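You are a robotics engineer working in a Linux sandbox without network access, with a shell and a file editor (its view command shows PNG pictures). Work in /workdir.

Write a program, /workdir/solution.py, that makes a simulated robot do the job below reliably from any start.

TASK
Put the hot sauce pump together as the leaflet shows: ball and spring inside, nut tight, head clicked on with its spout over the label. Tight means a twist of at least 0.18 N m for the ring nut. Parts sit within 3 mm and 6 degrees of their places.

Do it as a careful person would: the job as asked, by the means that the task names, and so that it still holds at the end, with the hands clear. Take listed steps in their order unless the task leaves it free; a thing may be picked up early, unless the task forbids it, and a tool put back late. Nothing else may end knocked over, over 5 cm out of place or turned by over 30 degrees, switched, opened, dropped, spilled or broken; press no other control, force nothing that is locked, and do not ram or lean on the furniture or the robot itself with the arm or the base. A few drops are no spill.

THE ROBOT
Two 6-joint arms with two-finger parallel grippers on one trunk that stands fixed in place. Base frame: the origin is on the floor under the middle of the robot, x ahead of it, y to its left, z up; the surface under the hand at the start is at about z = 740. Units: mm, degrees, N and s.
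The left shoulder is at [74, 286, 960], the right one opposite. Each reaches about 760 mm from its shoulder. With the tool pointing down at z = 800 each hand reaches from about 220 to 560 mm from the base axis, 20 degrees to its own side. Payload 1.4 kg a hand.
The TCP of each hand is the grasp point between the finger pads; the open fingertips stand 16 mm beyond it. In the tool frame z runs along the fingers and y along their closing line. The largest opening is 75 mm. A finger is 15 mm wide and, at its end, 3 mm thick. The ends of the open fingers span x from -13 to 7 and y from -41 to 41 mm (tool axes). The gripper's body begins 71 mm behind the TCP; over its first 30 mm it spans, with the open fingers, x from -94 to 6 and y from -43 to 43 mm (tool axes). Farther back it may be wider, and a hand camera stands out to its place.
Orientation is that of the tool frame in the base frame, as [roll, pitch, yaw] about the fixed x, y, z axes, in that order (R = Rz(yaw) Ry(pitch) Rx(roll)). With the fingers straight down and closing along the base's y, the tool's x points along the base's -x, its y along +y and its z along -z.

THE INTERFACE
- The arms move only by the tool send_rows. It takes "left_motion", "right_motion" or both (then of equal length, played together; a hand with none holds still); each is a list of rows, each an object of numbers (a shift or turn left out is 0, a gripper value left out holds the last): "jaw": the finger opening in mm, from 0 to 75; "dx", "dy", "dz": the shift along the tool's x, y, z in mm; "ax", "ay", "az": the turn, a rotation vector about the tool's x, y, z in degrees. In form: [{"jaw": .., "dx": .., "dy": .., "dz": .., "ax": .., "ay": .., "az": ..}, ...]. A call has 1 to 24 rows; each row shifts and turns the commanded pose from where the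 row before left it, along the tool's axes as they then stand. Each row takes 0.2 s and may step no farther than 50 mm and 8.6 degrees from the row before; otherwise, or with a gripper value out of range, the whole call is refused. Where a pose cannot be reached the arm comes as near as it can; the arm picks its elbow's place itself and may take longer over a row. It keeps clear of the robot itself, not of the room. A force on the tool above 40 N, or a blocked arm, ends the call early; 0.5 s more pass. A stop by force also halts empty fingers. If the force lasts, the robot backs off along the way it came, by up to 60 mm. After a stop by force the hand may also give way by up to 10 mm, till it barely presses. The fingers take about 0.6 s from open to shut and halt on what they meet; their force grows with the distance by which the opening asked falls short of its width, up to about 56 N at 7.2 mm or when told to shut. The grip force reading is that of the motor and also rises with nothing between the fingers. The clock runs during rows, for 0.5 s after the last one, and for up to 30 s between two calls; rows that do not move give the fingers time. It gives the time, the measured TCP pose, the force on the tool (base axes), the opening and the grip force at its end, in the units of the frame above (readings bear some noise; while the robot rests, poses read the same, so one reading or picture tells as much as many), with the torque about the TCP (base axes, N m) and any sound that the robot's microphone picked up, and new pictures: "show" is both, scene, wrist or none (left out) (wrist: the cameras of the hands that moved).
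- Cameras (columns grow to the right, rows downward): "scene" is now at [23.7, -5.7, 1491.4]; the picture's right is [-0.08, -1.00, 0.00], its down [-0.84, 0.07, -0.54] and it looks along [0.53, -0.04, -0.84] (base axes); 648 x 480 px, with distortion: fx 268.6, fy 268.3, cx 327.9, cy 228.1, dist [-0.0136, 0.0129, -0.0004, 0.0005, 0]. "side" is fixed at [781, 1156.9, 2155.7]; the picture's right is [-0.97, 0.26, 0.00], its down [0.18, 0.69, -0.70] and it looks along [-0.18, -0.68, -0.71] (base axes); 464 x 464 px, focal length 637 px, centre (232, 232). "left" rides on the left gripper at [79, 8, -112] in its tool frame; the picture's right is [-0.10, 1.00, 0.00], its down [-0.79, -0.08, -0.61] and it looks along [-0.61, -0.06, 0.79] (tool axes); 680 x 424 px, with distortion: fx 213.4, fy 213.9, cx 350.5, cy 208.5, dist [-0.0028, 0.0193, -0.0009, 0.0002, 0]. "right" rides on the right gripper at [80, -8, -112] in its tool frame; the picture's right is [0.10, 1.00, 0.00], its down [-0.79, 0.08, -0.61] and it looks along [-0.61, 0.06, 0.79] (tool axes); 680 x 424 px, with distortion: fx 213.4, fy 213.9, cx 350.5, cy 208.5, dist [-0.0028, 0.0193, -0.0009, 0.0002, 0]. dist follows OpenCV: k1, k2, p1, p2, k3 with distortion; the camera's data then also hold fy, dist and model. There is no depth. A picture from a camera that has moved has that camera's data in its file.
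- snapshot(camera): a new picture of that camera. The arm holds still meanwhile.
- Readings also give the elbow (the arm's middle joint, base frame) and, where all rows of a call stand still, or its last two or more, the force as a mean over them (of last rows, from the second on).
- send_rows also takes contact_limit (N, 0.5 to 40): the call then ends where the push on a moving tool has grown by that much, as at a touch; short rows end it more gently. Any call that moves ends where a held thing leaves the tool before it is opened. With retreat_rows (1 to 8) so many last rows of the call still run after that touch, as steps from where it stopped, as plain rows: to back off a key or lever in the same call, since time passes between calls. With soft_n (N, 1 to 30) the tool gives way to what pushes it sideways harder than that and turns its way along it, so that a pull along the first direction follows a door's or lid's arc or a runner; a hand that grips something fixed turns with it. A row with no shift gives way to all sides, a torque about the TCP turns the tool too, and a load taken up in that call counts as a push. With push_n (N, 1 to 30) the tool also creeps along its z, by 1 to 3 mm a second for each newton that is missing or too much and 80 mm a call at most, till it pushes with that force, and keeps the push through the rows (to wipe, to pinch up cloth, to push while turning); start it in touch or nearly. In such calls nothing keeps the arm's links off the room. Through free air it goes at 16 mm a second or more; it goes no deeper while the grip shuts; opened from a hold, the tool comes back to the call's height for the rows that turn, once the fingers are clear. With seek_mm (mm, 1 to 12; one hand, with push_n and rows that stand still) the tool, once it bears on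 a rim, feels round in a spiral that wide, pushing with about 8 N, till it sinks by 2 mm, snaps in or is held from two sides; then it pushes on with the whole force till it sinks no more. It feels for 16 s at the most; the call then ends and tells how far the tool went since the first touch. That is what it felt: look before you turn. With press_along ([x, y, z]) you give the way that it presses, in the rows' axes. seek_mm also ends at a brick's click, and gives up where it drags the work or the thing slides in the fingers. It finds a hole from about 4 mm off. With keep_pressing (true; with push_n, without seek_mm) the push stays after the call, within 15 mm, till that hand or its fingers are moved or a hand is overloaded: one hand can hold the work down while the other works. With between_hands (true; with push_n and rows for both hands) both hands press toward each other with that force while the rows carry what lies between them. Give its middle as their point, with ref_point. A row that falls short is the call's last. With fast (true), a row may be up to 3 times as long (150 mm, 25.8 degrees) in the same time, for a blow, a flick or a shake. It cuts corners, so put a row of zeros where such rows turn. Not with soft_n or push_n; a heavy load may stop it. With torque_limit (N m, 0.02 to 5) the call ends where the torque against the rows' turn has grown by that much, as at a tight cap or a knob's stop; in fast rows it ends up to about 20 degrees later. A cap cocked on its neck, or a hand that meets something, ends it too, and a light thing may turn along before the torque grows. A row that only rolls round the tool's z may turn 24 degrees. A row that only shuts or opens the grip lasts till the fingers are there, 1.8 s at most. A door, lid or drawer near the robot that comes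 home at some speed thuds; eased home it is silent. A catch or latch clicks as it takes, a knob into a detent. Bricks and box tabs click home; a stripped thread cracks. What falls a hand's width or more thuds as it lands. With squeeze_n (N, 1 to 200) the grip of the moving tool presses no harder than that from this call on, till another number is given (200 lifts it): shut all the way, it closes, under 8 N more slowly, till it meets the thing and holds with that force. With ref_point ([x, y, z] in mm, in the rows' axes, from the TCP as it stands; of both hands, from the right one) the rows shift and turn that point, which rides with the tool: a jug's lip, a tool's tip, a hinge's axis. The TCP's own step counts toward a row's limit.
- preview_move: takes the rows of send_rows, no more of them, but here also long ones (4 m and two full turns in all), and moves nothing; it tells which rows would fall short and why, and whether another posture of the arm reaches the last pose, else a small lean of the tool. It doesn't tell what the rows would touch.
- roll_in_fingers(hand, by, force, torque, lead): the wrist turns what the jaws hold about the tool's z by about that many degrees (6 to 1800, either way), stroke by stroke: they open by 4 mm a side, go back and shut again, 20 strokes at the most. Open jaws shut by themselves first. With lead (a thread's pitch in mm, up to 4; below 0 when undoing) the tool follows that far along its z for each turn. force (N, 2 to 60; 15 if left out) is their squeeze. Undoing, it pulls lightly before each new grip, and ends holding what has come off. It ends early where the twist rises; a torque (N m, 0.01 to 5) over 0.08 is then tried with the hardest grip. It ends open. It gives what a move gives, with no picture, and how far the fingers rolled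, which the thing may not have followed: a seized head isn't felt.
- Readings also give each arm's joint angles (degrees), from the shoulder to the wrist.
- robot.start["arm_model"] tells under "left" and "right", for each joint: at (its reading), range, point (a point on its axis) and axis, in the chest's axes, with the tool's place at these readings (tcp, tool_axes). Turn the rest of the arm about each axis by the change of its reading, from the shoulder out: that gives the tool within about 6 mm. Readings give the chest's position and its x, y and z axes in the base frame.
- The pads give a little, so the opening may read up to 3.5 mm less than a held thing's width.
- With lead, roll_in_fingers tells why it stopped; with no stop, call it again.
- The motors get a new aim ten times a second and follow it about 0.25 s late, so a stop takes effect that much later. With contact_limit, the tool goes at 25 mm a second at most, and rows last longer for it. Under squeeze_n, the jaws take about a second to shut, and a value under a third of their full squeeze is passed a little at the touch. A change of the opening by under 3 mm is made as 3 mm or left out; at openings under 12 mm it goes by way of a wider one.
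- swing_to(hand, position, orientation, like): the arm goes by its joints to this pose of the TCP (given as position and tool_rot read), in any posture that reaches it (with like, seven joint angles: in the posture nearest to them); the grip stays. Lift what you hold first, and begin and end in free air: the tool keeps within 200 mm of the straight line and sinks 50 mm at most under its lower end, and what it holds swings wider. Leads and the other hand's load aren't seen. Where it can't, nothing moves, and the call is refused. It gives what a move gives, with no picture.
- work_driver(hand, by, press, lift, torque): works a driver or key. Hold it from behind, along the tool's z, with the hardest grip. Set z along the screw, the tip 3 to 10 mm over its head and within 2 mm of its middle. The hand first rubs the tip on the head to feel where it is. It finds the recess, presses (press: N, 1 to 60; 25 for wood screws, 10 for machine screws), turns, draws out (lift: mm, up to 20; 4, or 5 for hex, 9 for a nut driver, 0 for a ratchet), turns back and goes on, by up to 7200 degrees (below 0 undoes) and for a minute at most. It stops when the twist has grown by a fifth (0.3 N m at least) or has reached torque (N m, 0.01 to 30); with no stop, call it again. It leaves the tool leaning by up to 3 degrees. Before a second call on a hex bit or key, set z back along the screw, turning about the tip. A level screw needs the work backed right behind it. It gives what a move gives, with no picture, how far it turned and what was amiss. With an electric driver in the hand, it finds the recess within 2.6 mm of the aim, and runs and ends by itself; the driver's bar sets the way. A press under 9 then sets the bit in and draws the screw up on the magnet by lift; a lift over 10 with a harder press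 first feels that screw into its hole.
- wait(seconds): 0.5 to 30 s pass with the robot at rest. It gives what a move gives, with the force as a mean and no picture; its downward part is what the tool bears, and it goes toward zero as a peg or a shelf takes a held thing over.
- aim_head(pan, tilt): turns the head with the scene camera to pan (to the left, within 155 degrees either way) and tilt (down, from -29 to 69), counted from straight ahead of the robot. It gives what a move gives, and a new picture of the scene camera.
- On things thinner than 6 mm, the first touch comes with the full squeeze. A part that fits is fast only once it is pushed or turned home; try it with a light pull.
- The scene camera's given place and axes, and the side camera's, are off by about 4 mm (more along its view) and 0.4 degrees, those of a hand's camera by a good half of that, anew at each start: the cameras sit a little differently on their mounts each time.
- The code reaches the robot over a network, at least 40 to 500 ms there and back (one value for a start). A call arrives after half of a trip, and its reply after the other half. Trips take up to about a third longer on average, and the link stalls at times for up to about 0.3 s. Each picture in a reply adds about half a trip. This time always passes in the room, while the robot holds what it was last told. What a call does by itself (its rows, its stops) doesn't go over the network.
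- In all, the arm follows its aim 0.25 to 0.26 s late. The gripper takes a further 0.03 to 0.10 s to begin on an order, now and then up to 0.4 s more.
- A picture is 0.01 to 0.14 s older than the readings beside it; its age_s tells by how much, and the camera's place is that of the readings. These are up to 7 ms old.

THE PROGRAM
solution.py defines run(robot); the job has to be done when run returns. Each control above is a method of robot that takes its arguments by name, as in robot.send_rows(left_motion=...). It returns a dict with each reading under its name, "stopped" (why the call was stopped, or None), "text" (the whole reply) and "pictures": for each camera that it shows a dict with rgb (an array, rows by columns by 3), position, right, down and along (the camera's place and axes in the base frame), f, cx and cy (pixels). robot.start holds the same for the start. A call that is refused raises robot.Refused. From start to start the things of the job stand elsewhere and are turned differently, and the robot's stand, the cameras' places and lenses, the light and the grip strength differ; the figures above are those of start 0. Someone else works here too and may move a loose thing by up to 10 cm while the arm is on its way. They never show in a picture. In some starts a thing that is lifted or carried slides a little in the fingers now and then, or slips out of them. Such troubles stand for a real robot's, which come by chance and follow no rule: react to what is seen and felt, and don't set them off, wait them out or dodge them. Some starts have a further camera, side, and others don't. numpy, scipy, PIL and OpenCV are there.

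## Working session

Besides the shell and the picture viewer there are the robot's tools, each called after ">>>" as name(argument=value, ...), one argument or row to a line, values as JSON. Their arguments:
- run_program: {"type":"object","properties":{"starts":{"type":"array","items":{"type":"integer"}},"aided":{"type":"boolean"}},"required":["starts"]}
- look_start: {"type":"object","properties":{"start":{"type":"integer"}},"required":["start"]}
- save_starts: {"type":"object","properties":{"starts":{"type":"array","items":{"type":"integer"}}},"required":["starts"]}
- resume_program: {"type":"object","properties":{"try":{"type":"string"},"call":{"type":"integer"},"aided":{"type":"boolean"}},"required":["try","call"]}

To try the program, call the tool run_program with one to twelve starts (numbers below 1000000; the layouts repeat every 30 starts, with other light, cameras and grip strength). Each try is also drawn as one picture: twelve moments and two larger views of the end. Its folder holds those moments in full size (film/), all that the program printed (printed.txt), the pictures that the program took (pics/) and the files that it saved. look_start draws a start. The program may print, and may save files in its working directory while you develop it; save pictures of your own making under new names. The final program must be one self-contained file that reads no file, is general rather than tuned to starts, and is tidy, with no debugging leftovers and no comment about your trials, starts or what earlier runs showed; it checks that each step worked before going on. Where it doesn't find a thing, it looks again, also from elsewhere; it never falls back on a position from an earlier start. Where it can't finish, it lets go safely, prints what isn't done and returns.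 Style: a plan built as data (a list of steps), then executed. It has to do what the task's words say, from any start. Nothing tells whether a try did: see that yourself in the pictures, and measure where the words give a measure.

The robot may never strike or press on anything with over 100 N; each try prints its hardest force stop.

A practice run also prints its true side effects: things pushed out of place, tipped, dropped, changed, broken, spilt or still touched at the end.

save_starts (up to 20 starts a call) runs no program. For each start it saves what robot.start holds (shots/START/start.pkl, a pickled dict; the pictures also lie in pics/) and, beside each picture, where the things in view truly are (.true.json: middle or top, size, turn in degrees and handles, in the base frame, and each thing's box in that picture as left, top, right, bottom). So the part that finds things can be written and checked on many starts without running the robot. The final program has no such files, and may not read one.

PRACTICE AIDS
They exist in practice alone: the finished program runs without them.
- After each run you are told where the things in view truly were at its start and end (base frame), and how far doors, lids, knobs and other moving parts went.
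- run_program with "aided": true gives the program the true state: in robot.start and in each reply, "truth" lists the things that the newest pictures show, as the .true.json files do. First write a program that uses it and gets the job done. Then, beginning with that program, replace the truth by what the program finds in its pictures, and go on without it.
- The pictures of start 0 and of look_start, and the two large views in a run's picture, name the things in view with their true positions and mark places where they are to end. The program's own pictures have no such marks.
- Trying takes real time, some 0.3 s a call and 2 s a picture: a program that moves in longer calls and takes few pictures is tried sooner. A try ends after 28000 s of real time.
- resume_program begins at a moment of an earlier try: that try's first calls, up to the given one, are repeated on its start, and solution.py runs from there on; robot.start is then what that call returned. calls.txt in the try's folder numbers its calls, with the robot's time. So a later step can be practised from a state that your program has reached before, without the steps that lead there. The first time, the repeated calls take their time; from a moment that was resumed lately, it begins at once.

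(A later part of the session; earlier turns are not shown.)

```bash
cd /workdir && cat src/j_find.py
```

```text
# --------------------------------------------------------------------------- finding things
# Each picture's cue is laid over level slices above the table and averaged with the other pictures'.
# Where a slice shows the thing's cross-section, its edges are fitted to tell whether it is really there.

CELL = 3.0
WORK_AREA = np.array([(190.0, -660.0), (860.0, 560.0)])
GROUND = np.stack(np.meshgrid(*[np.arange(low, high, CELL) for low, high in WORK_AREA.T], [TABLE], indexing="ij"), -1)[:, :, 0]
SEARCH_RANGE = 680.0
LEAFLET_FROM = 560.0
LEAFLET_YAWS = np.arange(-125, -55, 2.5)


def cue_image(view, cue, table_colour):
    red, green, blue = np.moveaxis(view.colour / table_colour + 0.05, -1, 0)
    if cue == "dark":
        return step_up(-np.maximum.reduce([red, green, blue]), -0.72, 0.1)
    if cue == "white":
        return step_up(np.minimum.reduce([red, green, blue]), 1.22, 0.1)
    if cue == "red":
        return step_up(1 - green / red, 0.3, 0.1) * step_up(blue / green, 0.8, 0.1)
    if cue == "blue":
        return step_up(1 - red / blue, 0.25, 0.1)
    if cue == "bench":
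        return np.maximum(step_up(1 - blue / red, 0.2, 0.08), step_up(1 - np.maximum(red, blue) / green, 0.1, 0.05))
    texture, pale = step_up(view.texture(1.2), 0.55, 0.3), view.colour.min(2) + 20
    if cue == "glint":
        glint = step_up(pale / cv2.morphologyEx(pale, cv2.MORPH_OPEN, disc(13)), 1.13, 0.07)
        return texture * cv2.dilate(glint * step_up(red / blue, 0.78, 0.08) * step_up(green / red, 0.8, 0.08), disc(3))
    if cue == "pale":
        patch = step_up(pale / cv2.morphologyEx(pale, cv2.MORPH_OPEN, np.ones((55, 55))), 1.17, 0.07)
        return np.maximum(texture, patch * cue_image(view, "white", table_colour))
    return texture


def poses_in(name, stance):
    """The poses in which a thing may rest over the origin in a stance."""
    yaws = np.arange(0, 360, 15) if stance.tilt % 180 and name != HEAD else np.arange(0, KINDS[name].symmetry or 1, 7.5)
    return [frame(axes=turn(yaw * Z)) @ stance_pose(name, stance) for yaw in (LEAFLET_YAWS if name == LEAFLET else yaws)]


def cross_section(name, pose, level):
    """Weights that compare a slice's cells within the thing with those around it."""
    kind = KINDS[name]
    reach = int((max(kind.radius, kind.height / 2 * is_fallen(pose)) + 24) / CELL)
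    cells = CELL * np.stack(np.mgrid[-reach:reach + 1, -reach:reach + 1], -1)
    shape = Shape(kind.shape.solids[:1]) if name in BULKY else kind.shape
    outside = shape.distance(carry(inverse(pose), np.dstack([cells, np.full(cells.shape[:2], level)])))
    within, around = outside < 1, (outside > 7) & (outside < 17)
    return (within / within.sum()).astype(np.float32), (around / around.sum()).astype(np.float32)


def slice_at(cells, evidence):
    """The share of the pictures that show the cue, and that show a bench, at each cell."""
    sums = np.tile((0.02, 0.0, 0.1), cells.shape[:2] + (1,))
    for view, back, images in evidence:
        ahead = carry(back, cells)
        distance = np.linalg.norm(ahead, axis=-1)
        seen = (distance < SEARCH_RANGE) & (ahead[..., 2] > 0.42 * distance)
        values = sampled(images, view.pixels(ahead[seen]))
        values[:, :2] *= values[:, 2:]
        sums[seen] += values * nearness(distance[seen])[:, None]
    return (sums[..., :2] / sums[..., 2:]).astype(np.float32)


def nearness(distance):
    return (400 / np.maximum(distance, 240)) ** 2


@dataclass
class Shot:
    hand: str
    joints: np.ndarray
    view: View


@dataclass
class Candidate:
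    pose: np.ndarray
    match: float        # how well the slices show it
    score: float = 0.0  # how well its edges fit
    spread: tuple = ON_TABLE
    misled: int = 0     # how often the fingers have gone there in vain

    def rating(self):
        return self.score + 0.25 * self.match - 0.12 * self.misled - 0.08 * (self.spread is PROPPED)


def distinct(name, a, b):
    """Whether two poses of a thing differ by more than a fit would make up."""
    kind = KINDS[name]
    step = gap(a @ frame(kind.height / 2 * Z), b @ frame(kind.height / 2 * Z))
    turned = max(abs(wrap(step[5], kind.symmetry)) if kind.symmetry else 0, angle_between(a[:3, 2], b[:3, 2]))
    return norm(np.r_[step[:3] / 22, turned / 45]) > 1


class Finder:
    def __init__(self, world):
        self.world = world
        self.misses = {name: [] for name in KINDS}      # the poses at which the fingers have not found each thing

    def floors(self, name):
        """The cells of each level surface on which a thing may stand, and which of them are free."""
        world = self.world
        others = world.standing()
        raised = -world.nodes[JAR].pose[2, 3] if world.nodes[JAR].parent == name else 0.0
        floors = [(GROUND + raised * Z, GROUND[..., 0] > (LEAFLET_FROM if name == LEAFLET else 0))]
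        for other in others:
            if KINDS[other].plate and name not in BULKY:
                pose = world.pose(other)
                i, j = np.maximum((pose[:2, 3] - 130 - WORK_AREA[0]) // CELL, 0).astype(int)
                cells = GROUND[i:i + 87, j:j + 87] + (pose[2, 3] + KINDS[other].plate - TABLE) * Z
                floors.append((cells, KINDS[other].shape.solids[0].across(carry(inverse(pose), cells)) < 4))
        for cells, free in floors:
            for other in others:
                free &= KINDS[other].shape.distance(carry(inverse(world.pose(other)), cells + 7 * Z)) > 3.5
        return floors

    def unexplained(self, shot, cue):
        """The part of a picture that shows neither the gripper nor anything known, flat tops apart."""
        world, free = self.world, shot.view.free.copy()
        for name in world.known():
            pose, kind = inverse(world.camera_at(shot)) @ world.pose(name), KINDS[name]
            for solid in kind.shape.solids[:1 if name == BOARD else None]:
                ahead = carry(pose, Shape([solid]).edges(inverse(pose)[:3, 3], 6.0)[0])
                ahead = ahead[(ahead[:, 2] > 20) & (np.linalg.norm(ahead[:, :2], axis=1) < 6 * ahead[:, 2])]
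                if len(ahead) > 2:
                    hull = cv2.convexHull(np.round(shot.view.pixels(ahead)).astype(np.int32))
                    cv2.polylines(free, [hull], True, 0, 1 if cue == "glint" and name != JAR else 9)
                    if not (kind.plate and solid is kind.shape.solids[0] and cue != kind.cue):
                        cv2.fillConvexPoly(free, hull, 0)
        return free

    def evidence(self, shots, cue):
        """For each picture: its view, the base frame in its camera's, and the images of the cue, of the benches
        beside the table and of what is unexplained."""
        found = []
        for shot in shots:
            table_colour = self.table_colour(shot)
            images = [cue_image(shot.view, key, table_colour) for key in (cue, "bench")] + [self.unexplained(shot, cue)]
            found.append((shot.view, inverse(self.world.camera_at(shot)), np.dstack(images).astype(np.float32)))
        return found

    def table_colour(self, shot):
        ahead = carry(inverse(self.world.camera_at(shot)), GROUND[20:160:6, 30:-30:6])
        pixels = shot.view.pixels(ahead[shot.view.shows(ahead)])
        return np.median(sampled(shot.view.colour, pixels) if len(pixels) > 20 else shot.view.colour[:200].reshape(-1, 3), 0)

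    def guesses(self, name, shots, middle, radius):
        """The likeliest poses of a thing within the radius of a place: in each stance, or showing only its foot."""
        evidence, peaks = self.evidence(shots, KINDS[name].cue), {}
        stances = [stance for stance in KINDS[name].stances if stance.levels]
        for cells, free in self.floors(name):
            free &= np.linalg.norm((cells - middle)[..., :2], axis=-1) < radius
            slices = {z: slice_at(cells + z * Z, evidence) for z in {z for stance in stances for z in stance.levels}}
            for stance, pose in ((stance, pose) for stance in stances for pose in poses_in(name, stance)):
                sections = [cross_section(name, pose, level) for level in stance.levels]
                matches = [cv2.filter2D(slices[z][..., 0], -1, a - b) for z, (a, b) in zip(stance.levels, sections)]
                on_bench = cv2.filter2D(slices[stance.levels[0]][..., 1], -1, sections[0][1])
                sorts = {stance.tilt: np.mean(matches, 0)} | ({"foot": matches[0]} if len(matches) > 1 else {})
                for sort, match in sorts.items():
                    match = free * (match - on_bench)
                    tops = (match == ndimage.maximum_filter(match, 9)) & (match > max(0.6 * match.max(), 0.12))
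                    peaks.setdefault(sort, []).extend(Candidate(frame(cells[i, j]) @ pose, match[i, j])
                                                      for i, j in np.argwhere(tops[4:-4, 4:-4]) + 4)
        found = []
        for group in peaks.values():
            group.sort(key=lambda peak: -peak.match)
            room = len(found) + 4
            for peak in group:
                if len(found) < room and peak.match > 0.65 * group[0].match:
                    if all(distinct(name, peak.pose, other.pose) for other in found):
                        found.append(peak)
        return found

    def trial(self, name, pose, spread, shots, most):
        """A copy of the world with the thing fitted to the pictures that show it best, and their mean score."""
        world = copy.deepcopy(self.world)
        world.put(name, pose, spread)
        kind, ranked, total, weights = KINDS[name], [], 0.0, 0.05
        for shot in shots:
            ahead = inverse(world.camera_at(shot)) @ pose
            if norm(ahead[:3, 3]) < SEARCH_RANGE:
                world.revisit(shot)
                share = edges_in(shot.view, kind.shape, ahead, world.blockers(camera_of(shot.hand), name), 6.0).share
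                ranked.append((share ** 2 * nearness(norm(ahead[:3, 3])), shot))
        for weight, shot in sorted(ranked, key=lambda entry: -entry[0])[:most]:
            if weight > 0.08:
                world.revisit(shot)
                fit = world.fit(shot.view, shot.hand, name)
                weight = min(weight, fit.edges.share ** 2 * nearness(norm(fit.pose[:3, 3]))) if fit.score else weight
                if fit.score > GOOD_FIT:
                    world.absorb(shot.hand, name, fit)
                total, weights = total + weight * fit.score, weights + weight
        for hand in HANDS:
            world.revisit(Shot(hand, self.world.joints[hand], None))
        return total / weights, world

    def rated(self, name, guess, shots):
        score, world = self.trial(name, guess.pose, guess.spread, shots, 4)
        pose = world.pose(name)
        misled = sum(not distinct(name, pose, miss) for miss in self.misses[name])
        return replace(guess, pose=pose, score=score + stance_of(name, pose).handicap, misled=misled)

    def candidates(self, name, shots, middle, radius):
        """The poses at which the pictures may show a thing that is not known, the best first."""
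        found = [self.rated(name, guess, shots) for guess in self.guesses(name, shots, middle, radius)]
        return sorted(found, key=Candidate.rating, reverse=True)

    def reconsidered(self, name, found, shots):
        """The best of some doubtful candidates, each tried again shifted, and propped up on something."""
        variants = []
        for candidate, way in itertools.product(found, (X, Y, -X, -Y)):
            variants.append(replace(candidate, pose=moved(candidate.pose, 15 * way)))
            if name not in (BALL, JAR, BOARD):
                variants.append(replace(candidate, pose=nudged(candidate.pose, np.r_[9 * Z, 10 * way]), spread=PROPPED))
        return max(found + [self.rated(name, variant, shots) for variant in variants], key=Candidate.rating)

    def accept(self, name, candidate, shots):
        self.world.adopt(self.trial(name, candidate.pose, candidate.spread, shots, 12)[1])

    def label_vote(self, shots):
        """Above zero if the pictures show the label on the side of the jar where it is expected, or none opposite."""
        vote = 0.0
        for side in (1, -1):
            red, weight = 0.0, 0.0
            for shot in shots:
                pose = inverse(self.world.camera_at(shot)) @ self.world.pose(JAR)
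                ahead = carry(pose, LABEL * (side, side, 1))
                facing = side * pose[:3, 1] @ unit(ahead.mean(0))
                seen = shot.view.shows(ahead)
                if facing > 0.1 and seen.sum() > 6:
                    image = cue_image(shot.view, "red", self.table_colour(shot))
                    red += facing * sampled(image, shot.view.pixels(ahead[seen])).sum() / len(seen)
                    weight += facing * seen.mean()
            vote += side * (red - 0.2 * weight) / max(weight, 1.0)
        return vote
```

```bash
cd /workdir && cat src/a_geometry.py src/b_solids.py src/d_parts.py
```

```text
import copy
import itertools
import math
from dataclasses import dataclass, replace
from functools import cached_property, partial

import cv2
import numpy as np
from scipy import ndimage
from scipy.spatial.transform import Rotation

# --------------------------------------------------------------------------- geometry (mm, degrees)

X, Y, Z = np.eye(3)
TABLE = 740.0


def norm(v):
    return float(np.linalg.norm(v))


def unit(v):
    v = np.asarray(v, float)
    return v / (np.linalg.norm(v, axis=-1, keepdims=True) + 1e-12)


def turn(vector):
    """Rotation matrix of a rotation vector."""
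    return cv2.Rodrigues(np.radians(np.asarray(vector, float)))[0]


def turn_of(matrix):
    """Rotation vector of a rotation matrix."""
    return Rotation.from_matrix(matrix[:3, :3]).as_rotvec(degrees=True)


def frame(position=(0, 0, 0), axes=np.eye(3)):
    pose = np.eye(4)
    pose[:3, :3], pose[:3, 3] = axes, position
    return pose


def inverse(pose):
    return frame(-pose[:3, :3].T @ pose[:3, 3], pose[:3, :3].T)


def carry(pose, points):
    return np.asarray(points, float) @ pose[:3, :3].T + pose[:3, 3]


def moved(pose, shift):
    return frame(pose[:3, 3] + shift, pose[:3, :3])


def nudged(pose, step):
    """The pose shifted by step[:3] and turned about its own origin by step[3:], in the outer axes."""
    return frame(pose[:3, 3] + step[:3], turn(step[3:]) @ pose[:3, :3])


def gap(pose, origin):
    """The step that nudges origin to pose."""
    return np.r_[pose[:3, 3] - origin[:3, 3], turn_of(pose[:3, :3] @ origin[:3, :3].T)]


def swing_onto(a, b):
    """The shortest rotation that takes direction a to direction b."""
    axis = np.cross(a, b)
    if norm(axis) < 1e-9:
        axis = np.cross(a, X if abs(unit(a)[0]) < 0.9 else Y)
    return turn(unit(axis) * angle_between(a, b))


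def angle_between(a, b):
    return math.degrees(math.atan2(norm(np.cross(a, b)), np.dot(a, b)))


def bearing(v):
    return math.degrees(math.atan2(v[1], v[0]))


def toward(degrees):
    return np.array([math.cos(math.radians(degrees)), math.sin(math.radians(degrees)), 0.0])


def wrap(degrees, period=360.0):
    return (degrees + period / 2) % period - period / 2


def flat(v):
    return np.array([v[0], v[1], 0.0])


# --------------------------------------------------------------------------- solids and their edges
# edges(eye) gives points, tangents, outward directions and whether each point lies on the outline
# (1: unless the thing itself lies behind it, 2: always);
# depth(eye, ends) gives how far each sight line from the eye to an end runs through the solid;
# distance(points) gives how far each point lies outside it.


def span_between(origin, step, low, high):
    step = np.where(np.abs(step) < 1e-9, 1e-9, step)
    a, b = (low - origin) / step, (high - origin) / step
    return np.minimum(a, b), np.maximum(a, b)


def span_within(origin, step, radius):
    a = np.einsum("ij,ij->i", step, step) + 1e-12
    b = step @ origin
    root = np.sqrt(np.maximum(b * b - a * (origin @ origin - radius ** 2), 0))
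    return (-b - root) / a, (-b + root) / a


def overlap(*spans):
    low, high = 0.0, 1.0
    for a, b in spans:
        low, high = np.maximum(low, a), np.minimum(high, b)
    return np.maximum(high - low, 0)


def outside_of(*excesses):
    return np.sqrt(sum(np.maximum(e, 0) ** 2 for e in excesses)) + np.minimum(np.max(excesses, axis=0), 0)


def spokes(count):
    a = (np.arange(count) + 0.5) * 2 * math.pi / count
    return np.c_[np.cos(a), np.sin(a), np.zeros(count)]


def segment(a, b, outward, outline, pitch):
    count = max(2, int(norm(b - a) / pitch))
    share = (np.arange(count)[:, None] + 0.5) / count
    return a + share * (b - a), np.tile(unit(b - a), (count, 1)), np.tile(outward, (count, 1)), np.full(count, int(outline))


@dataclass
class Round:
    """A cylinder along z, with a bore if that is given. Rims and mouths name the ends whose outer and inner edges show."""
    radius: float
    low: float
    high: float
    bore: float = 0.0
    rims: str = "low high"
    mouths: str = ""
    at: np.ndarray = None

    def edges(self, eye, pitch):
        found = []
        for name, z, up in (("low", self.low, -1), ("high", self.high, 1)):
            for radius, side, shown in ((self.radius, 1, self.rims), (self.bore, -1, self.mouths or self.rims)):
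                if radius and name in shown:
                    out = spokes(max(12, int(2 * math.pi * radius / pitch)))
                    points = radius * out + z * Z
                    wall_seen = side * np.einsum("ij,ij->i", out, eye - points) > 0
                    face_seen = up * (eye[2] - z) > 0
                    outward = side * out if face_seen else np.tile(up * Z, (len(out), 1))
                    keep = wall_seen | face_seen
                    found.append((points[keep], np.cross(Z, out)[keep], outward[keep], (wall_seen != face_seen)[keep] + 0))
        away = norm(eye[:2])
        if away > self.radius:
            for side in (-1, 1):
                out = toward(bearing(eye) + side * math.degrees(math.acos(self.radius / away)))
                found.append(segment(self.radius * out + self.low * Z, self.radius * out + self.high * Z, out, True, pitch))
        return found

    def depth(self, eye, ends):
        step = ends - eye
        spans = [span_between(eye[2], step[:, 2], self.low, self.high), span_within(eye[:2], step[:, :2], self.radius)]
        inside = overlap(*spans)
        if self.bore:
            inside = inside - overlap(*spans, span_within(eye[:2], step[:, :2], self.bore))
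        return inside * np.linalg.norm(step, axis=1)

    def distance(self, points):
        x, y, z = np.moveaxis(points, -1, 0)
        return outside_of(np.hypot(x, y) - self.radius, np.maximum(self.low - z, z - self.high))


@dataclass
class Turned:
    """A smooth body about the z axis, of which only the outline shows. Its profile lists radius and height."""
    profile: tuple
    at: np.ndarray = None

    def edges(self, eye, pitch):
        profile, found = np.array(self.profile, float), []
        normals = unit(np.diff(profile, axis=0)[:, ::-1] * (1, -1))
        grazing = (normals * (profile[:-1] - (0, eye[2]))).sum(1) / (normals[:, 0] * norm(eye[:2]) + 1e-9)
        limits = np.arccos(np.clip(grazing, -1, 1))

        def around(angles, pair):
            angles = np.atleast_1d(angles) + math.atan2(eye[1], eye[0])
            return np.c_[pair[0] * np.cos(angles), pair[0] * np.sin(angles), np.full(len(angles), pair[1])]

        for i, side in itertools.product(range(len(normals)), (1, -1)):
            if 0 < limits[i] < math.pi:
                ends = [around(side * limits[i], pair)[0] for pair in (profile[i], profile[i + 1], normals[i])]
                found.append(segment(*ends, True, pitch))
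            if i and limits[i] != limits[i - 1] and np.linalg.det(normals[i - 1:i + 1]) > 0:
                count = math.ceil(abs(limits[i] - limits[i - 1]) * profile[i, 0] / pitch)
                angles = side * (limits[i - 1] + (limits[i] - limits[i - 1]) * (np.arange(count) + 0.5) / count)
                outward = around(angles, unit(normals[i] + normals[i - 1]))
                found.append((around(angles, profile[i]), np.cross(Z, around(angles, (1, 0))), outward, np.full(count, 1)))
        return found

    @cached_property
    def core(self):
        return [Round(min(a[0], b[0]), a[1], b[1]) for a, b in zip(self.profile, self.profile[1:]) if b[1] > a[1]]

    def depth(self, eye, ends):
        return sum(piece.depth(eye, ends) for piece in self.core)

    def distance(self, points):
        return np.min([piece.distance(points) for piece in self.core], axis=0) - 1


@dataclass
class Block:
    """A box about the z axis."""
    half_x: float
    half_y: float
    low: float
    high: float
    creases: bool = True
    at: np.ndarray = None

    def edges(self, eye, pitch):
        low, high = np.array([-self.half_x, -self.half_y, self.low]), np.array([self.half_x, self.half_y, self.high])
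        seen, found = (eye < low, eye > high), []
        for along, i, j in ((0, 1, 2), (1, 0, 2), (2, 0, 1)):
            for m, n in ((0, 0), (0, 1), (1, 0), (1, 1)):
                if seen[m][i] + 0 + seen[n][j] in ((1, 2) if self.creases else (1,)):
                    a, outward = low.copy(), np.zeros(3)
                    a[i], a[j] = (low, high)[m][i], (low, high)[n][j]
                    b = a.copy()
                    b[along] = high[along]
                    outward[i if seen[n][j] else j] = 2 * (m if seen[n][j] else n) - 1
                    found.append(segment(a, b, outward, seen[m][i] != seen[n][j], 1.5 * pitch))
        return found

    def spans(self, eye, step, inset=0.0):
        halves = (self.half_x - inset, self.half_y - inset)
        return [span_between(eye[2], step[:, 2], self.low, self.high)] + [
            span_between(eye[i], step[:, i], -half, half) for i, half in enumerate(halves)]

    def depth(self, eye, ends):
        return overlap(*self.spans(eye, ends - eye)) * np.linalg.norm(ends - eye, axis=1)

    def across(self, points):
        return outside_of(np.abs(points[..., 0]) - self.half_x, np.abs(points[..., 1]) - self.half_y)

    def distance(self, points):
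        return outside_of(self.across(points), np.maximum(self.low - points[..., 2], points[..., 2] - self.high))


@dataclass
class Pot(Block):
    """An open box with rounded corners, whose rim shows as a bright line."""
    wall: float = 3.0
    corner: float = 4.5

    def edges(self, eye, pitch):
        half, found = np.array([self.half_x, self.half_y, 0.0]), []
        for out, along in ((X, Y), (-X, Y), (Y, X), (-Y, X)):
            run = (half - self.corner - 2) * along
            for inset, z, outward, on_rim in ((0, self.high, out, True), (self.wall, self.high, -out, True),
                                              (self.wall, self.low + 4.5, -out, False), (0.3, self.low + 0.7, out - Z, False)):
                middle = (half - inset) * out + z * Z
                found.append(segment(middle - run, middle + run, outward, 2 * on_rim, 1.5 * pitch))
        for signs in ((1, 1, 0), (1, -1, 0), (-1, 1, 0), (-1, -1, 0)):
            middle = (half - self.corner) * signs
            sides = Round(self.corner, self.low + 4, self.high - 4, rims="").edges(eye - middle, 1.5 * pitch)
            found += [(p + middle, t, o, 0 * outline) for p, t, o, outline in sides if (o[0] * signs >= 0).all()]
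        return found

    def depth(self, eye, ends):
        step, cut = ends - eye, self.half_x + self.half_y - self.corner
        spans = self.spans(eye, step) + [span_between(eye @ d, step @ d, -cut, cut) for d in (X + Y, X - Y)]
        return (overlap(*spans) - overlap(*spans, *self.spans(eye, step, self.wall))) * np.linalg.norm(step, axis=1)

    def across(self, points):
        return np.abs(super().across(points) + self.wall / 2) - self.wall / 2


@dataclass
class Sphere:
    radius: float
    at: np.ndarray = None

    def edges(self, eye, pitch):
        sine = self.radius / norm(eye)
        ring = spokes(max(12, int(2 * math.pi * self.radius / pitch))) @ swing_onto(Z, eye).T
        out = sine * unit(eye) + math.sqrt(max(1 - sine ** 2, 0)) * ring
        return [(self.radius * out, np.cross(unit(eye), ring), out, np.full(len(out), 1))]

    def depth(self, eye, ends):
        step = ends - eye
        return overlap(span_within(eye, step, self.radius)) * np.linalg.norm(step, axis=1)

    def distance(self, points):
        return np.linalg.norm(points, axis=-1) - self.radius


@dataclass
class Wires:
    """Bare edges that hide nothing: each a start, an end and an outward direction."""
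    lines: list
    at: np.ndarray = None

    def edges(self, eye, pitch):
        return [segment(a, b, outward, True, pitch) for a, b, outward in self.lines]

    def depth(self, eye, ends):
        return np.zeros(len(ends))


PLAIN, DARK, BRIGHT, RED, BLUE = (0, 0, 0), (-1, -1, -1), (1, 1, 1), (1, -0.7, -0.7), (-1, 0, 0.8)
WIRY = None


@dataclass
class Shape:
    """The solids of one thing. Its tint is the way its colour differs from what is usually behind it;
    a wiry thing stands out only by its texture."""
    solids: list
    tint: tuple = PLAIN

    def edges(self, eye, pitch):
        found = []
        for solid in self.solids:
            if solid.at is None:
                found += solid.edges(eye, pitch)
            else:
                axes = solid.at[:3, :3].T
                found += [(carry(solid.at, p), t @ axes, o @ axes, outline)
                          for p, t, o, outline in solid.edges(carry(inverse(solid.at), eye), pitch)]
        return [np.concatenate(column) for column in zip(*found)]

    def depth(self, eye, ends):
        total = np.zeros(len(ends))
        for solid in self.solids:
            if solid.at is None:
                total += solid.depth(eye, ends)
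            else:
                back = inverse(solid.at)
                total += solid.depth(carry(back, eye), carry(back, ends))
        return total

    def distance(self, points):
        return np.min([solid.distance(points if solid.at is None else carry(inverse(solid.at), points))
                       for solid in self.solids], axis=0)


# --------------------------------------------------------------------------- the things of the job
# Each thing's frame has its origin at the middle of its foot and z up along its axis.


@dataclass
class Pinch:
    height: float               # where on the thing's axis the pads take it
    width: float
    depth: float                # how far behind the fingertips that point lies
    floor: float = 1.0          # the fingertips stay above this height
    squeeze: float = 30.0
    out: float = 0.0            # how far along the spout that point lies instead

    def point(self):
        return self.height * Z - self.out * Y


@dataclass
class Stance:
    """A way to put a thing on a level surface."""
    levels: tuple               # the heights at which it is looked for then, the lowest first
    pinches: tuple = ()
    tilt: float = 0.0           # about its x
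    height: float = 0.0         # of its foot's middle
    topples: bool = False       # let go in this stance, it falls upright
    handicap: float = 0.0       # the score that its fits lose by faint inner edges


@dataclass
class Kind:
    shape: Shape
    height: float
    radius: float
    cue: str                    # what makes it stand out from the table
    stances: list               # upright first, then each one a regrip farther from that
    symmetry: float = 0.0       # the turn about z that maps it onto itself; 0: any
    plate: float = 0.0          # the height of a flat top on which other things may stand

    @property
    def pinch(self):
        return next(iter(self.stances[0].pinches), None)


def tube(start, end, radius):
    start, end = np.array(start, float), np.array(end, float)
    return Round(radius, 0, norm(end - start), rims="", at=frame(start, swing_onto(Z, end - start)))


def socket(x, y, radius, top):
    return Round(radius, 14, top, radius - 3, rims="high", at=frame((x, y, 0)))


JAR, LID, BARREL, BALL, SPRING, PLUNGER, NUT, COLLAR, HEAD, BOARD, LEAFLET = (
    "jar", "lid", "barrel", "ball", "spring", "plunger", "nut", "collar", "head", "board", "leaflet")
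KINDS = {
    LID: Kind(Shape([Block(56, 76, 8, 12, creases=False), Round(21, 12, 30, 17.1)], DARK), 30, 94, "dark",
              [Stance((11,), [Pinch(22, 42, 7, floor=13.5, squeeze=200)])], symmetry=180, plate=12),
    BOARD: Kind(Shape([Block(80, 65, 0, 14), socket(-45, 35.5, 15, 44), socket(45, 35.5, 17, 26),
                       socket(-45, -35.5, 16.5, 26)], BLUE), 44, 103, "blue", [Stance((13,))], symmetry=360, plate=14),
    JAR: Kind(Shape([Pot(55, 75, 0, 113)], BRIGHT), 113, 93, "texture",
              [Stance((112,), [Pinch(102, 4, 8, squeeze=200)])], symmetry=180),
    LEAFLET: Kind(Shape([Block(210, 25, 0, 306, at=frame(axes=turn(-30 * X)) @ frame(25 * Y)),
                         Block(225, 120, 0, 5, at=frame(115 * Y))]), 265, 290, "white", [Stance((8,))], symmetry=360),
    NUT: Kind(Shape([Round(25.2, 0, 20.5, 21.5, mouths="low"), Round(22, 17, 20.5, 8.05, "", "high")], DARK), 21, 25, "dark",
              [Stance((18,), [Pinch(11, 50, 7, floor=2, squeeze=45)]),
               Stance((25,), [Pinch(10, 50, 7, floor=2, squeeze=45)], 90, 25.2),
               Stance((18,), [Pinch(8, 50, 7, floor=-9, squeeze=45)], 180, 20.5, handicap=0.09)]),
    HEAD: Kind(Shape([Turned(((0, 0), (16.05, 0), (16, 13), (18.85, 20.2), (18.8, 26.4), (12, 28.3), (0, 29))),
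                      Round(10, 0, 10, 7.3, "", "low"), tube((0, -19, 19), (0, -86, 19), 5.9),
                      tube((0, -98.25, 12), (0, -98.25, 0), 5.9)], RED), 29, 105, "red",
               [Stance((21,), [Pinch(22, 38, 10, squeeze=200)]),
                Stance((), (), -50, 13, topples=True),
                Stance((9,), [Pinch(13, 11.8, 7, floor=-9, squeeze=45, out=95), Pinch(6, 32, 6, floor=-9)], 177, 29)],
               symmetry=360),
    COLLAR: Kind(Shape([Round(12, 0, 14, 8.3)], RED), 14, 12, "red",
                 [Stance((9,), [Pinch(7, 24, 5.5, floor=0)]), Stance((10,), [Pinch(7, 24, 5, floor=0)], 90, 12)]),
    BARREL: Kind(Shape([Turned(((0, -2.5), (9.2, -2.5), (11.8, 2), (11.8, 21.5), (16.4, 28), (16.4, 30))),
                        Round(16.4, 30, 101.5, 14.3, rims=""), Round(19.8, 101.5, 104, 14.3)]), 104, 20, "pale",
                 [Stance((10, 102.5, 102.5), [Pinch(102.7, 39.6, 8, squeeze=40)]),
                  Stance((13,), [Pinch(height, 32.4, 8) for height in (58, 80, 38)], 87.3, 14.9)]),
    PLUNGER: Kind(Shape([Round(13.2, 0, 15.4), Round(6.85, 15.4, 81, rims="high")]), 81, 13, "pale",
                  [Stance((10, 45, 76), [Pinch(66, 13.8, 10, squeeze=40)]),
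                   Stance((11,), [Pinch(height, 13.8, 5, squeeze=40) for height in (48, 68, 30)], 94.5, 13.3)]),
    SPRING: Kind(Shape([Round(11.7, 1.2, 38.9)], WIRY), 40, 11.5, "texture",
                 [Stance((8, 32), [Pinch(31, 23, 9)]), Stance((10,), [Pinch(22, 23, 7)], 90, 11.5)]),
    BALL: Kind(Shape([Sphere(7, frame((0, 0, 7)))], WIRY), 14, 7, "glint",
               [Stance((7,), [Pinch(7, 14, 4.5, floor=-1, squeeze=20)])]),
}
BULKY = (LID, BOARD, JAR, LEAFLET)
RIM = np.array([(x, y, 119) for x in np.linspace(-55, 55, 5) for y in np.linspace(-75, 75, 7) if abs(x) > 50 or abs(y) > 70])
LABEL = np.array([(x, -75, z) for x in np.linspace(-36, 36, 9) for z in (55, 62, 71, 78)], float)
```

```bash
cd /workdir && cat src/h_plan.py
```

```text
# --------------------------------------------------------------------------- choosing grips, places and paths

HEADINGS = np.arange(0.0, 360.0, 5.0)
TILTS = np.r_[-165.0, -150, -140:-120:5, -120:-60:15, -60:40:10, 38:60:3, 63, 68, 75:120:15, 120:141:5, 150:181:15]
PLATFORM = Shape([Block(250, 480, 0, 895, at=frame((-80, 0, 0))), Round(70, 895, 1500)])
TABLE_FRONT = 215.0
SPOTS = np.array([(x, y, TABLE) for x in range(250, 560, 30) for y in range(-450, 361, 30)], float)
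PARKED = np.array([-35.0, -10.0, 95.0, 70.0, 90.0, 0.0])
RAISED = np.array([0.0, 0.0, 72.0, 72.0, 90.0, 0.0])
HOVER = 45.0
LIFT = 35.0


@dataclass
class Margins:
    """What a grip has to leave free: degrees in the joints, and mm to the table, to obstacles and for lifting."""
    joints: float
    table: float
    room: float
    lift: float


AMPLE, TIGHT = Margins(3.5, 2.0, 2.0, LIFT), Margins(1.2, 0.0, -3.0, 15.0)


@dataclass
class Move:
    """A way to take a thing and to put it down: the tool's pose on it as it is taken, and the tool's at the end."""
    cost: float = math.inf
    hand: str = None
    pinch: Pinch = None
    grip: np.ndarray = None
    tool: np.ndarray = None

    def goal(self):
        return self.tool @ inverse(self.grip)


def cheapest(moves):
    return min([Move(), *moves], key=lambda move: move.cost)


def other_hand(hand):
    return HANDS[hand == HANDS[0]]


def reach_to(hand, points):
    return np.linalg.norm((points - SHOULDER[hand])[..., :2], axis=-1)


def is_fallen(pose):
    return pose[..., 2, 2] < 0.7


def stance_of(name, pose):
    return min(KINDS[name].stances, key=lambda stance: abs(abs(stance.tilt) - angle_between(pose[:3, 2], Z)))


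def stance_pose(name, stance):
    """The pose of a thing that has its middle over the origin."""
    axes = turn(stance.tilt * X)
    return frame(stance.height * Z - flat(axes[:, 2]) * KINDS[name].height / 2, axes)


def on_table(pose):
    """The pose stood upright on the table."""
    return frame(flat(pose[:3, 3]) + TABLE * Z, swing_onto(pose[:3, 2], Z) @ pose[:3, :3])


def at_rest(name, pose):
    """The pose in which a thing ends when it is let go on the table."""
    return on_table(pose) if stance_of(name, pose).topples else pose


def pad_point(pinch):
    """The middle of the pads in the tool frame."""
    return np.array([np.interp(pinch.depth, (4, 10), (1.0, -2.5)), 0.0, FINGER_TIP - pinch.depth])


def grips_for(pinch):
    """Tool poses in a thing's frame, for each heading and tilt."""
    pad, axes = pad_point(pinch), pointing(np.array((90, 270) if pinch.out else HEADINGS)[:, None], TILTS)
    too_low = pinch.floor - pinch.height - (axes @ (FINGER_CORNERS - pad).T)[..., 2, :].min(-1)
    return frames(pinch.point() + np.maximum(too_low, 0)[..., None] * Z - axes @ pad, axes)


def closes_level(poses, grips):
    """Whether the fingers close along a level line, as they must on a fallen thing."""
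    return np.abs((poses @ grips)[..., 2, 1]) < np.where(is_fallen(poses), 0.1, 1.0)


def rim_grips():
    """Tool poses in the jar's frame that take it by a wall."""
    kind, grips = KINDS[JAR], []
    pot = kind.shape.solids[0]
    half = np.array([pot.half_x, pot.half_y, 0]) - pot.wall / 2
    for out, along in ((X, Y), (-X, Y), (Y, X), (-Y, X)):
        for share, way, tilt in itertools.product(np.arange(-0.6, 0.7, 0.2), (1, -1), (-15, 0, 15, 30, 45, 55, 65, 75)):
            axes = pointing(bearing(way * along), tilt)
            grips.append(frame(half * (out + share * along) + kind.pinch.height * Z - axes @ pad_point(kind.pinch), axes))
    return np.array(grips)


def wide_opening(pinch):
    return min(OPEN, pinch.width + max(26, 42 - pinch.width))


def thing_spheres(name, pose):
    """Spheres that cover a thing at this pose."""
    kind = KINDS[name]
    if name == LID:
        spheres = [(x, y, 8, 14) for x in (-46, -23, 0, 23, 46) for y in (-66, -44, -22, 0, 22, 44, 66)]
    elif name == JAR:
        spheres = [(x, y, z, 13) for x in np.linspace(-44, 44, 5) for y in np.linspace(-64, 64, 7) for z in (10, 35, 100)]
    elif name == HEAD:
        spheres = [(0, 0, 15, 20)] + [(0, y, 14, 14) for y in (-30, -52, -74, -94)]
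    else:
        r = min(kind.radius, kind.height / 2)
        ring = spokes(6) * (kind.radius - r) if kind.radius > r + 3 else np.zeros((1, 3))
        spheres = [(x, y, z, r) for x, y, _ in ring for z in np.linspace(r, kind.height - r, int(kind.height / r))]
    spheres = np.array(spheres, float)
    return np.c_[carry(pose, spheres[:, :3]), spheres[:, 3]]


def room_around(spheres, obstacles):
    """The least distance from the spheres to the obstacles."""
    return min([math.inf] + [(shape.distance(carry(inverse(pose), spheres[:, :3])) - spheres[:, 3]).min()
                             for shape, pose, _ in obstacles])


def spaced(hand, stops, pace=26.0):
    """Postures on the way through the stops, a row's length apart."""
    path = [stops[0]]
    for a, b in zip(stops, stops[1:]):
        fine = tool_pose(hand, a + np.linspace(0, 1, 9)[:, None] * (b - a))
        steps = np.abs([gap(p, q) for p, q in zip(fine, fine[1:])]).sum(0)
        count = math.ceil(max(norm(steps[:3]) / pace, norm(steps[3:]) / 6.5, np.abs(b - a).max() / 7))
        path += [a + (b - a) * (i + 1) / count for i in range(count)]
    return np.array(path + [stops[-1]])


class Planner:
    def __init__(self, world):
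        self.world, self.margins = world, AMPLE
        self.shunned = {}       # the space in which each lost bulky thing may now stand
        self.failed = []        # the hands and tool poses of the grips that were tried in vain since the last good one

    def daring(self):
        """A planner like this one for things that are hard to get at: it takes them high up, with tight margins."""
        planner = copy.copy(self)
        planner.margins = TIGHT
        return planner

    def pinches_for(self, name, pose):
        kind = KINDS[name]
        if self.margins is TIGHT and kind.height > 15 and not is_fallen(pose):
            return [replace(kind.pinch, height=0.6 * kind.pinch.height + 0.4 * kind.height, depth=5)]
        return stance_of(name, pose).pinches

    def obstacle(self, name, pose=None):
        """A thing's shape, pose and outer radius."""
        kind = KINDS[name]
        return kind.shape, self.world.pose(name) if pose is None else pose, math.hypot(kind.radius, kind.height)

    def obstacles(self, without=None):
        standing = [name for name in self.world.standing() if name != without]
        return [(PLATFORM, np.eye(4), math.inf), *self.shunned.values(), *map(self.obstacle, standing)]

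    def clearance(self, hand, postures, spheres, obstacles, other_posture=PARKED, floor=TABLE):
        """The least distance from the arm and its spheres to the table, the obstacles and the other arm."""
        centres, radii = arm_spheres(hand, postures, spheres)
        room = centres[..., 2] - floor
        for shape, pose, reach in obstacles:
            near = np.linalg.norm(centres - pose[:3, 3], axis=-1) < reach + radii + 40
            if near.any():
                room[near] = np.minimum(room[near], shape.distance(carry(inverse(pose), centres[near])))
        for centre, radius in zip(*arm_spheres(other_hand(hand), other_posture, np.array([(-20, 0, -90, 125.0)]))):
            room = np.minimum(room, np.linalg.norm(centres - centre, axis=-1) - radius)
        return (room - radii).min(-1)

    def costs(self, hand, tools, rise, opening, obstacles, allowed=True):
        """The cost of each tool pose, which must also work when raised and when drawn back."""
        cost = np.full(tools.shape[:-2], np.inf)
        able = allowed & (tools[..., 2, 2] < 0.2)
        variants = [tools[able], frames(tools[able][:, :3, 3] + rise * Z, tools[able][:, :3, :3])]
        variants += [tools[able] @ frame(-back * Z) for back in (HOVER / 2, HOVER)]
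        postures = posture_for(hand, np.stack(variants, -3))
        room = room_in_joints(postures).min(-1)
        able[able] = roomy = room > self.margins.joints
        if roomy.any():
            postures, spheres = postures[roomy], hand_spheres(opening)
            spheres[spheres[:, 2] > 5, 3] -= 4
            above = self.clearance(hand, postures[:, 0], spheres, [])
            clear = np.minimum(self.clearance(hand, postures, spheres, obstacles, floor=-math.inf), 16)
            wrist = np.abs(postures[:, 0] - JOINT_ZERO)
            fair = 60 / np.minimum(room[roomy], 20) + wrist[:, 4] / 12 + wrist[:, 5] / 40 + 20 / np.clip(above, 1, 16)
            fair += 40 / np.maximum(clear.min(-1) + 0.2 * clear.mean(-1), 1) + 5 * np.maximum(2 - clear.min(-1), 0)
            cost[able] = np.where((clear.min(-1) > self.margins.room) & (above > self.margins.table), fair, np.inf)
        for tried_hand, tried in self.failed:
            cost += 5 * (tried_hand == hand) * (np.linalg.norm((tools - tried) * (1, 1, 1, 0.012), axis=(-2, -1)) < 0.5)
        return cost

    def takings(self, name, pose, steepest=180.0):
        """For each hand and pinch that can take a thing from a pose: these, the grips and their costs."""
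        obstacles, found = self.obstacles(name) + [self.obstacle(name, pose)], []
        for hand, pinch in itertools.product(HANDS, self.pinches_for(name, pose)):
            grips = grips_for(pinch)
            lean = np.degrees(np.arccos(np.clip(-(pose @ grips)[..., 2, 2], -1, 1)))
            allowed = closes_level(pose, grips) & (np.abs(TILTS) <= steepest) & (lean < 80)
            costs = lean / 5 + self.costs(hand, pose @ grips, self.margins.lift, wide_opening(pinch), obstacles, allowed)
            if np.isfinite(costs).any():
                found.append((hand, pinch, grips, costs))
        return found

    def best_move(self, name, takings, goals, rise=LIFT):
        """The cheapest way to bring a thing to one of the goals."""
        symmetry, obstacles, moves = KINDS[name].symmetry, self.obstacles(name), []
        for (hand, pinch, grips, pick), goal in itertools.product(takings, goals):
            useful = closes_level(goal, grips) & (np.isfinite(pick) if symmetry else np.isfinite(pick).any(0))
            place = self.costs(hand, goal @ grips, rise, wide_opening(pinch), obstacles, useful)
            spun = np.indices(place.shape)[0] if symmetry else np.broadcast_to(place.argmin(0), place.shape)
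            total = pick + np.take_along_axis(place, spun, 0)
            i, j = np.unravel_index(total.argmin(), total.shape)
            moves.append(Move(total[i, j], hand, pinch, grips[i, j], goal @ grips[spun[i, j], j]))
        return cheapest(moves)

    def free_spots(self, name, stance, hands, reserved=()):
        """Lists of poses in which a thing may be put at one free place each, the handiest places first."""
        obstacles = self.obstacles(name) + list(reserved)
        room = np.min([shape.distance(carry(inverse(pose), SPOTS + z * Z)) for shape, pose, _ in obstacles for z in (7, 100)], 0)
        stretch = np.min([np.abs(reach_to(hand, SPOTS) - 320) for hand in hands], 0)
        cost = np.linalg.norm(SPOTS - self.world.pose(name)[:3, 3], axis=1) / 250 + (stretch / 70) ** 2
        period, taken = 360 if stance.tilt % 180 else KINDS[name].symmetry or 1, []
        for spot in SPOTS[np.argsort(cost + 150 / np.clip(room, 1, 110))]:
            if all(norm(spot - other) > 40 for other in taken) and len(taken) < 40:
                poses = [frame(spot, turn(yaw * Z)) @ stance_pose(name, stance) for yaw in np.arange(0, period, 30)]
                footprints = [thing_spheres(name, at_rest(name, pose)) for pose in poses]
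                poses = [pose for pose, spheres in zip(poses, footprints)
                         if (spheres[:, 0] - spheres[:, 3]).min() > TABLE_FRONT and room_around(spheres, obstacles) > 22]
                if poses:
                    taken.append(spot)
                    yield poses

    def relay(self, name, hands, onward=lambda pose: 0.0, reserved=()):
        """The best move to a free place near these hands; onward gives the cost of going on from there.
        A fallen thing is stood up, or else put so that it can be stood up in the fewest further moves."""
        pose, stances, next_goals = self.world.pose(name), KINDS[name].stances, []
        takings = self.takings(name, pose)

        def further(goal):
            if is_fallen(at_rest(name, goal)):
                return self.best_move(name, self.takings(name, goal), next_goals).cost
            return onward(at_rest(name, goal))

        for stance in stances[:stances.index(stance_of(name, pose)) + 1] if takings else ():
            spots, moves = partial(self.free_spots, name, stance, hands, reserved), []
            for goals in spots():
                for some in [[goal] for goal in goals] if stance.tilt else [goals]:
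                    move = self.best_move(name, takings, some)
                    if move.hand:
                        move.cost += min(further(move.goal()), 100.0) + 0.4 * len(moves)
                        moves.append(move)
                if sum(move.cost < 100 for move in moves) >= 4:
                    break
            if moves:
                return cheapest(moves)
            next_goals = [goal for goals in itertools.islice(spots(), 5) for goal in goals]
        return Move()

    def resting_place(self, hand, name):
        """A pose on the table to which a hand can bring what it holds."""
        held, obstacles = self.world.nodes[name].pose, self.obstacles()
        for stance in KINDS[name].stances:
            for goals in self.free_spots(name, stance, [hand]):
                spins = (0,) if KINDS[name].symmetry else HEADINGS
                goals = np.array([goal @ frame(axes=turn(spin * Z)) for goal in goals for spin in spins])
                costs = self.costs(hand, goals @ inverse(held), LIFT, OPEN, obstacles, closes_level(goals, inverse(held)))
                if np.isfinite(costs.min()):
                    return goals[costs.argmin()]
        raise Trouble(f"there is no place to put the {name} down")

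    def vantages(self, hand, name, tool, drawback):
        """Tool poses near this one at which the hand's camera has bare table behind the held thing, the best first;
        drawback gives a further cost of a pose."""
        nodes, obstacles, kind = self.world.nodes, self.obstacles(), KINDS[name]
        tools = frames(tool[:3, 3] + np.concatenate([r * spokes(12) for r in (50, 90, 130)]), tool[:3, :3])
        costs = self.costs(hand, tools, 0, OPEN, obstacles)
        for i, pose in enumerate(tools):
            eye, middle = (pose @ nodes[camera_of(hand)].pose)[:3, 3], carry(pose @ nodes[name].pose, kind.height / 2 * Z)
            stretch = np.linspace(1, (eye[2] - TABLE) / (eye[2] - middle[2]), 12)[:, None]
            sight = np.c_[eye + stretch * (middle - eye), stretch * min(kind.radius + 6, 60 if name in BULKY else 30)]
            clutter = max(-room_around(sight, obstacles), TABLE_FRONT + sight[-1, 3] - sight[-1, 0], 0)
            costs[i] += norm(pose[:3, 3] - tool[:3, 3]) / 40 + clutter / 2 + drawback(pose)
        found = []
        for pose in tools[np.argsort(costs)[:np.isfinite(costs).sum()]]:
            if all(norm(pose[:3, 3] - other[:3, 3]) > 80 for other in found):
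                found.append(pose)
        return found[:3] or [tool]

    def jar_path(self):
        """The stops on the jar's cheapest way to where an arm can stand over it, and the parts in that way."""
        pose, others = self.world.pose(JAR), [name for name in self.world.standing() if name != JAR]
        body = thing_spheres(JAR, frame(axes=pose[:3, :3]))
        shifts = np.stack(np.mgrid[-480:61:15, -330:331:15], -1)
        places = pose[:3, 3] + np.dstack([shifts, np.zeros(shifts.shape[:2])])
        centres = places[:, :, None] + body[:, :3]
        room = np.array([(shape.distance(carry(inverse(at), centres)) - body[:, 3]).min(-1)
                         for shape, at, _ in map(self.obstacle, others)])
        start = np.argwhere(~shifts.any(-1))[0]
        hits = room < np.minimum(20, room[:, start[0], start[1]] - 1)[:, None, None]
        crowds = room < np.where([is_fallen(self.world.pose(name)) for name in others], 130, 40)[:, None, None]
        prices = np.array([math.inf if KINDS[name].pinch is None else 1.5 + (name in BULKY) for name in others])
        nearer, farther = np.sort([reach_to(hand, places) for hand in HANDS], 0)
        comfort = np.maximum(nearer - 350, 0) / 25 + 4 * step_up(farther, 455, 20)
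        fit = (nearer > 250) & (nearer < 405) & ((centres[..., 0] - body[:, 3]).min(-1) > TABLE_FRONT)
        best = (math.inf, None, None)
        for end in np.argwhere(fit):
            for stops in ([start, end], [start, (end[0], start[1]), end], [start, (start[0], end[1]), end]):
                line = np.concatenate([np.linspace(a, b, 30) for a, b in zip(stops, stops[1:])])
                cells = line.round().astype(int)
                blocking = hits[:, cells[:, 0], cells[:, 1]].any(1)
                blocking |= crowds[:, end[0], end[1]] & np.isfinite(prices) & (end != start).any()
                steps = 15 * np.linalg.norm(np.diff(line, axis=0), axis=1)
                length = steps @ (1 + np.maximum(nearer[cells[1:, 0], cells[1:, 1]] - 520, 0) / 40)
                cost = comfort[tuple(end)] + length / 120 + 0.6 * (length > 0) * len(stops) + prices[blocking].sum()
                if cost < best[0]:
                    best = (cost, [places[tuple(stop)] for stop in stops], list(itertools.compress(others, blocking)))
        if best[1] is None:
            raise Trouble("the jar cannot be brought within reach")
        return best[1:]

    def lane(self, stops):
        """Obstacles that keep the jar's way free, and some room round its last stop."""
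        axes, pot = self.world.pose(JAR)[:3, :3], KINDS[JAR].shape.solids[0]
        places = [(place, 6) for a, b in zip(stops, stops[1:]) for place in np.linspace(a, b, int(norm(b - a) / 30) + 2)]
        return [(Shape([Block(pot.half_x + room, pot.half_y + room, 0, pot.high)]), frame(place, axes), math.inf)
                for place, room in places + [(stops[-1], 30)]]

    def best_drag(self, end):
        """The best grip on the jar's wall for sliding it toward a place, and how far that grip takes it."""
        pose, grips, pinch, moves = self.world.pose(JAR), rim_grips(), KINDS[JAR].pinch, []
        way, obstacles = flat(end - pose[:3, 3]), self.obstacles(JAR)
        levers = grips[:, :3, 3] @ pose[:3, :3].T
        awkward = np.abs(np.cross(unit(way), levers)[:, 2]) / 25 - levers @ unit(way) / 40 + 12 * (1 + grips[:, 2, 2])
        for hand in HANDS:
            cost = self.costs(hand, pose @ grips, 0, wide_opening(pinch), obstacles + [self.obstacle(JAR)])
            for share in (0.25, 0.5, 0.75, 1.0):
                there = moved(pose, share * way) @ grips
                cost = np.maximum(cost, self.costs(hand, there, 0, wide_opening(pinch), obstacles, np.isfinite(cost)))
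                i = (cost + awkward).argmin()
                moves.append(Move(cost[i] + awkward[i] + 30 * (1 - share), hand, pinch, grips[i], there[i]))
        return cheapest(moves)

    def exits(self, hand, posture):
        """Ways out of a posture, as lists of stops: straight up for a stretch, then some way toward the raised posture."""
        pose = tool_pose(hand, posture)
        rises = posture_for(hand, frames(pose[:3, 3] + np.arange(30, 181, 30)[:, None] * Z, pose[:3, :3]))
        stops = [posture, *itertools.takewhile(lambda rise: room_in_joints(rise) > 0, rises)]
        return [stops[:count] + [stops[count - 1] + share * (RAISED - stops[count - 1]) * (0, 1, 1, 1, 0.5, 0)]
                for count in range(1, len(stops) + 1) for share in (0, 0.15, 0.3, 0.55, 1)]

    def route(self, hand, start, end, opening):
        """Postures that lead from start to end, as directly as leaves room."""
        held, spheres, obstacles = self.world.held_by(hand), hand_spheres(opening), self.obstacles()
        if held:
            spheres = np.r_[spheres, thing_spheres(held, self.world.nodes[held].pose)]
        ends, other = np.array([start, end]), self.world.posture(other_hand(hand))
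        at_ends = np.minimum(self.clearance(hand, ends, spheres, obstacles, other), 28) - 3

        def spare(stops):
            path = spaced(hand, stops)
            away = np.linalg.norm(tool_pose(hand, path)[:, None, :3, 3] - tool_pose(hand, ends)[:, :3, 3], axis=-1)
            needed = np.minimum((at_ends + 0.2 * away).min(1), 28)
            return min((self.clearance(hand, path, spheres, obstacles, other) - needed).min(), 0)

        def length(stops):
            return np.linalg.norm(np.diff(tool_pose(hand, spaced(hand, stops))[:, :3, 3], axis=0), axis=1).sum()

        best, most = [start, end], spare([start, end])
        if most < 0:
            leaving, arriving = ([(length(way), spare(way), way) for way in self.exits(hand, posture)] for posture in ends)
            pairs = sorted(itertools.product(leaving, arriving), key=lambda pair: pair[0][0] + pair[1][0])
            for (_, out_spare, out), (_, in_spare, into) in pairs:
                if min(out_spare, in_spare) > most:
                    room = min(out_spare, in_spare, spare([out[-1], into[-1]]))
                    if room > most:
                        best, most = out + into[::-1], room
        if most < -12:
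            raise Trouble(f"there is no free way for the {hand} arm")
        return spaced(hand, best)[1:]
```

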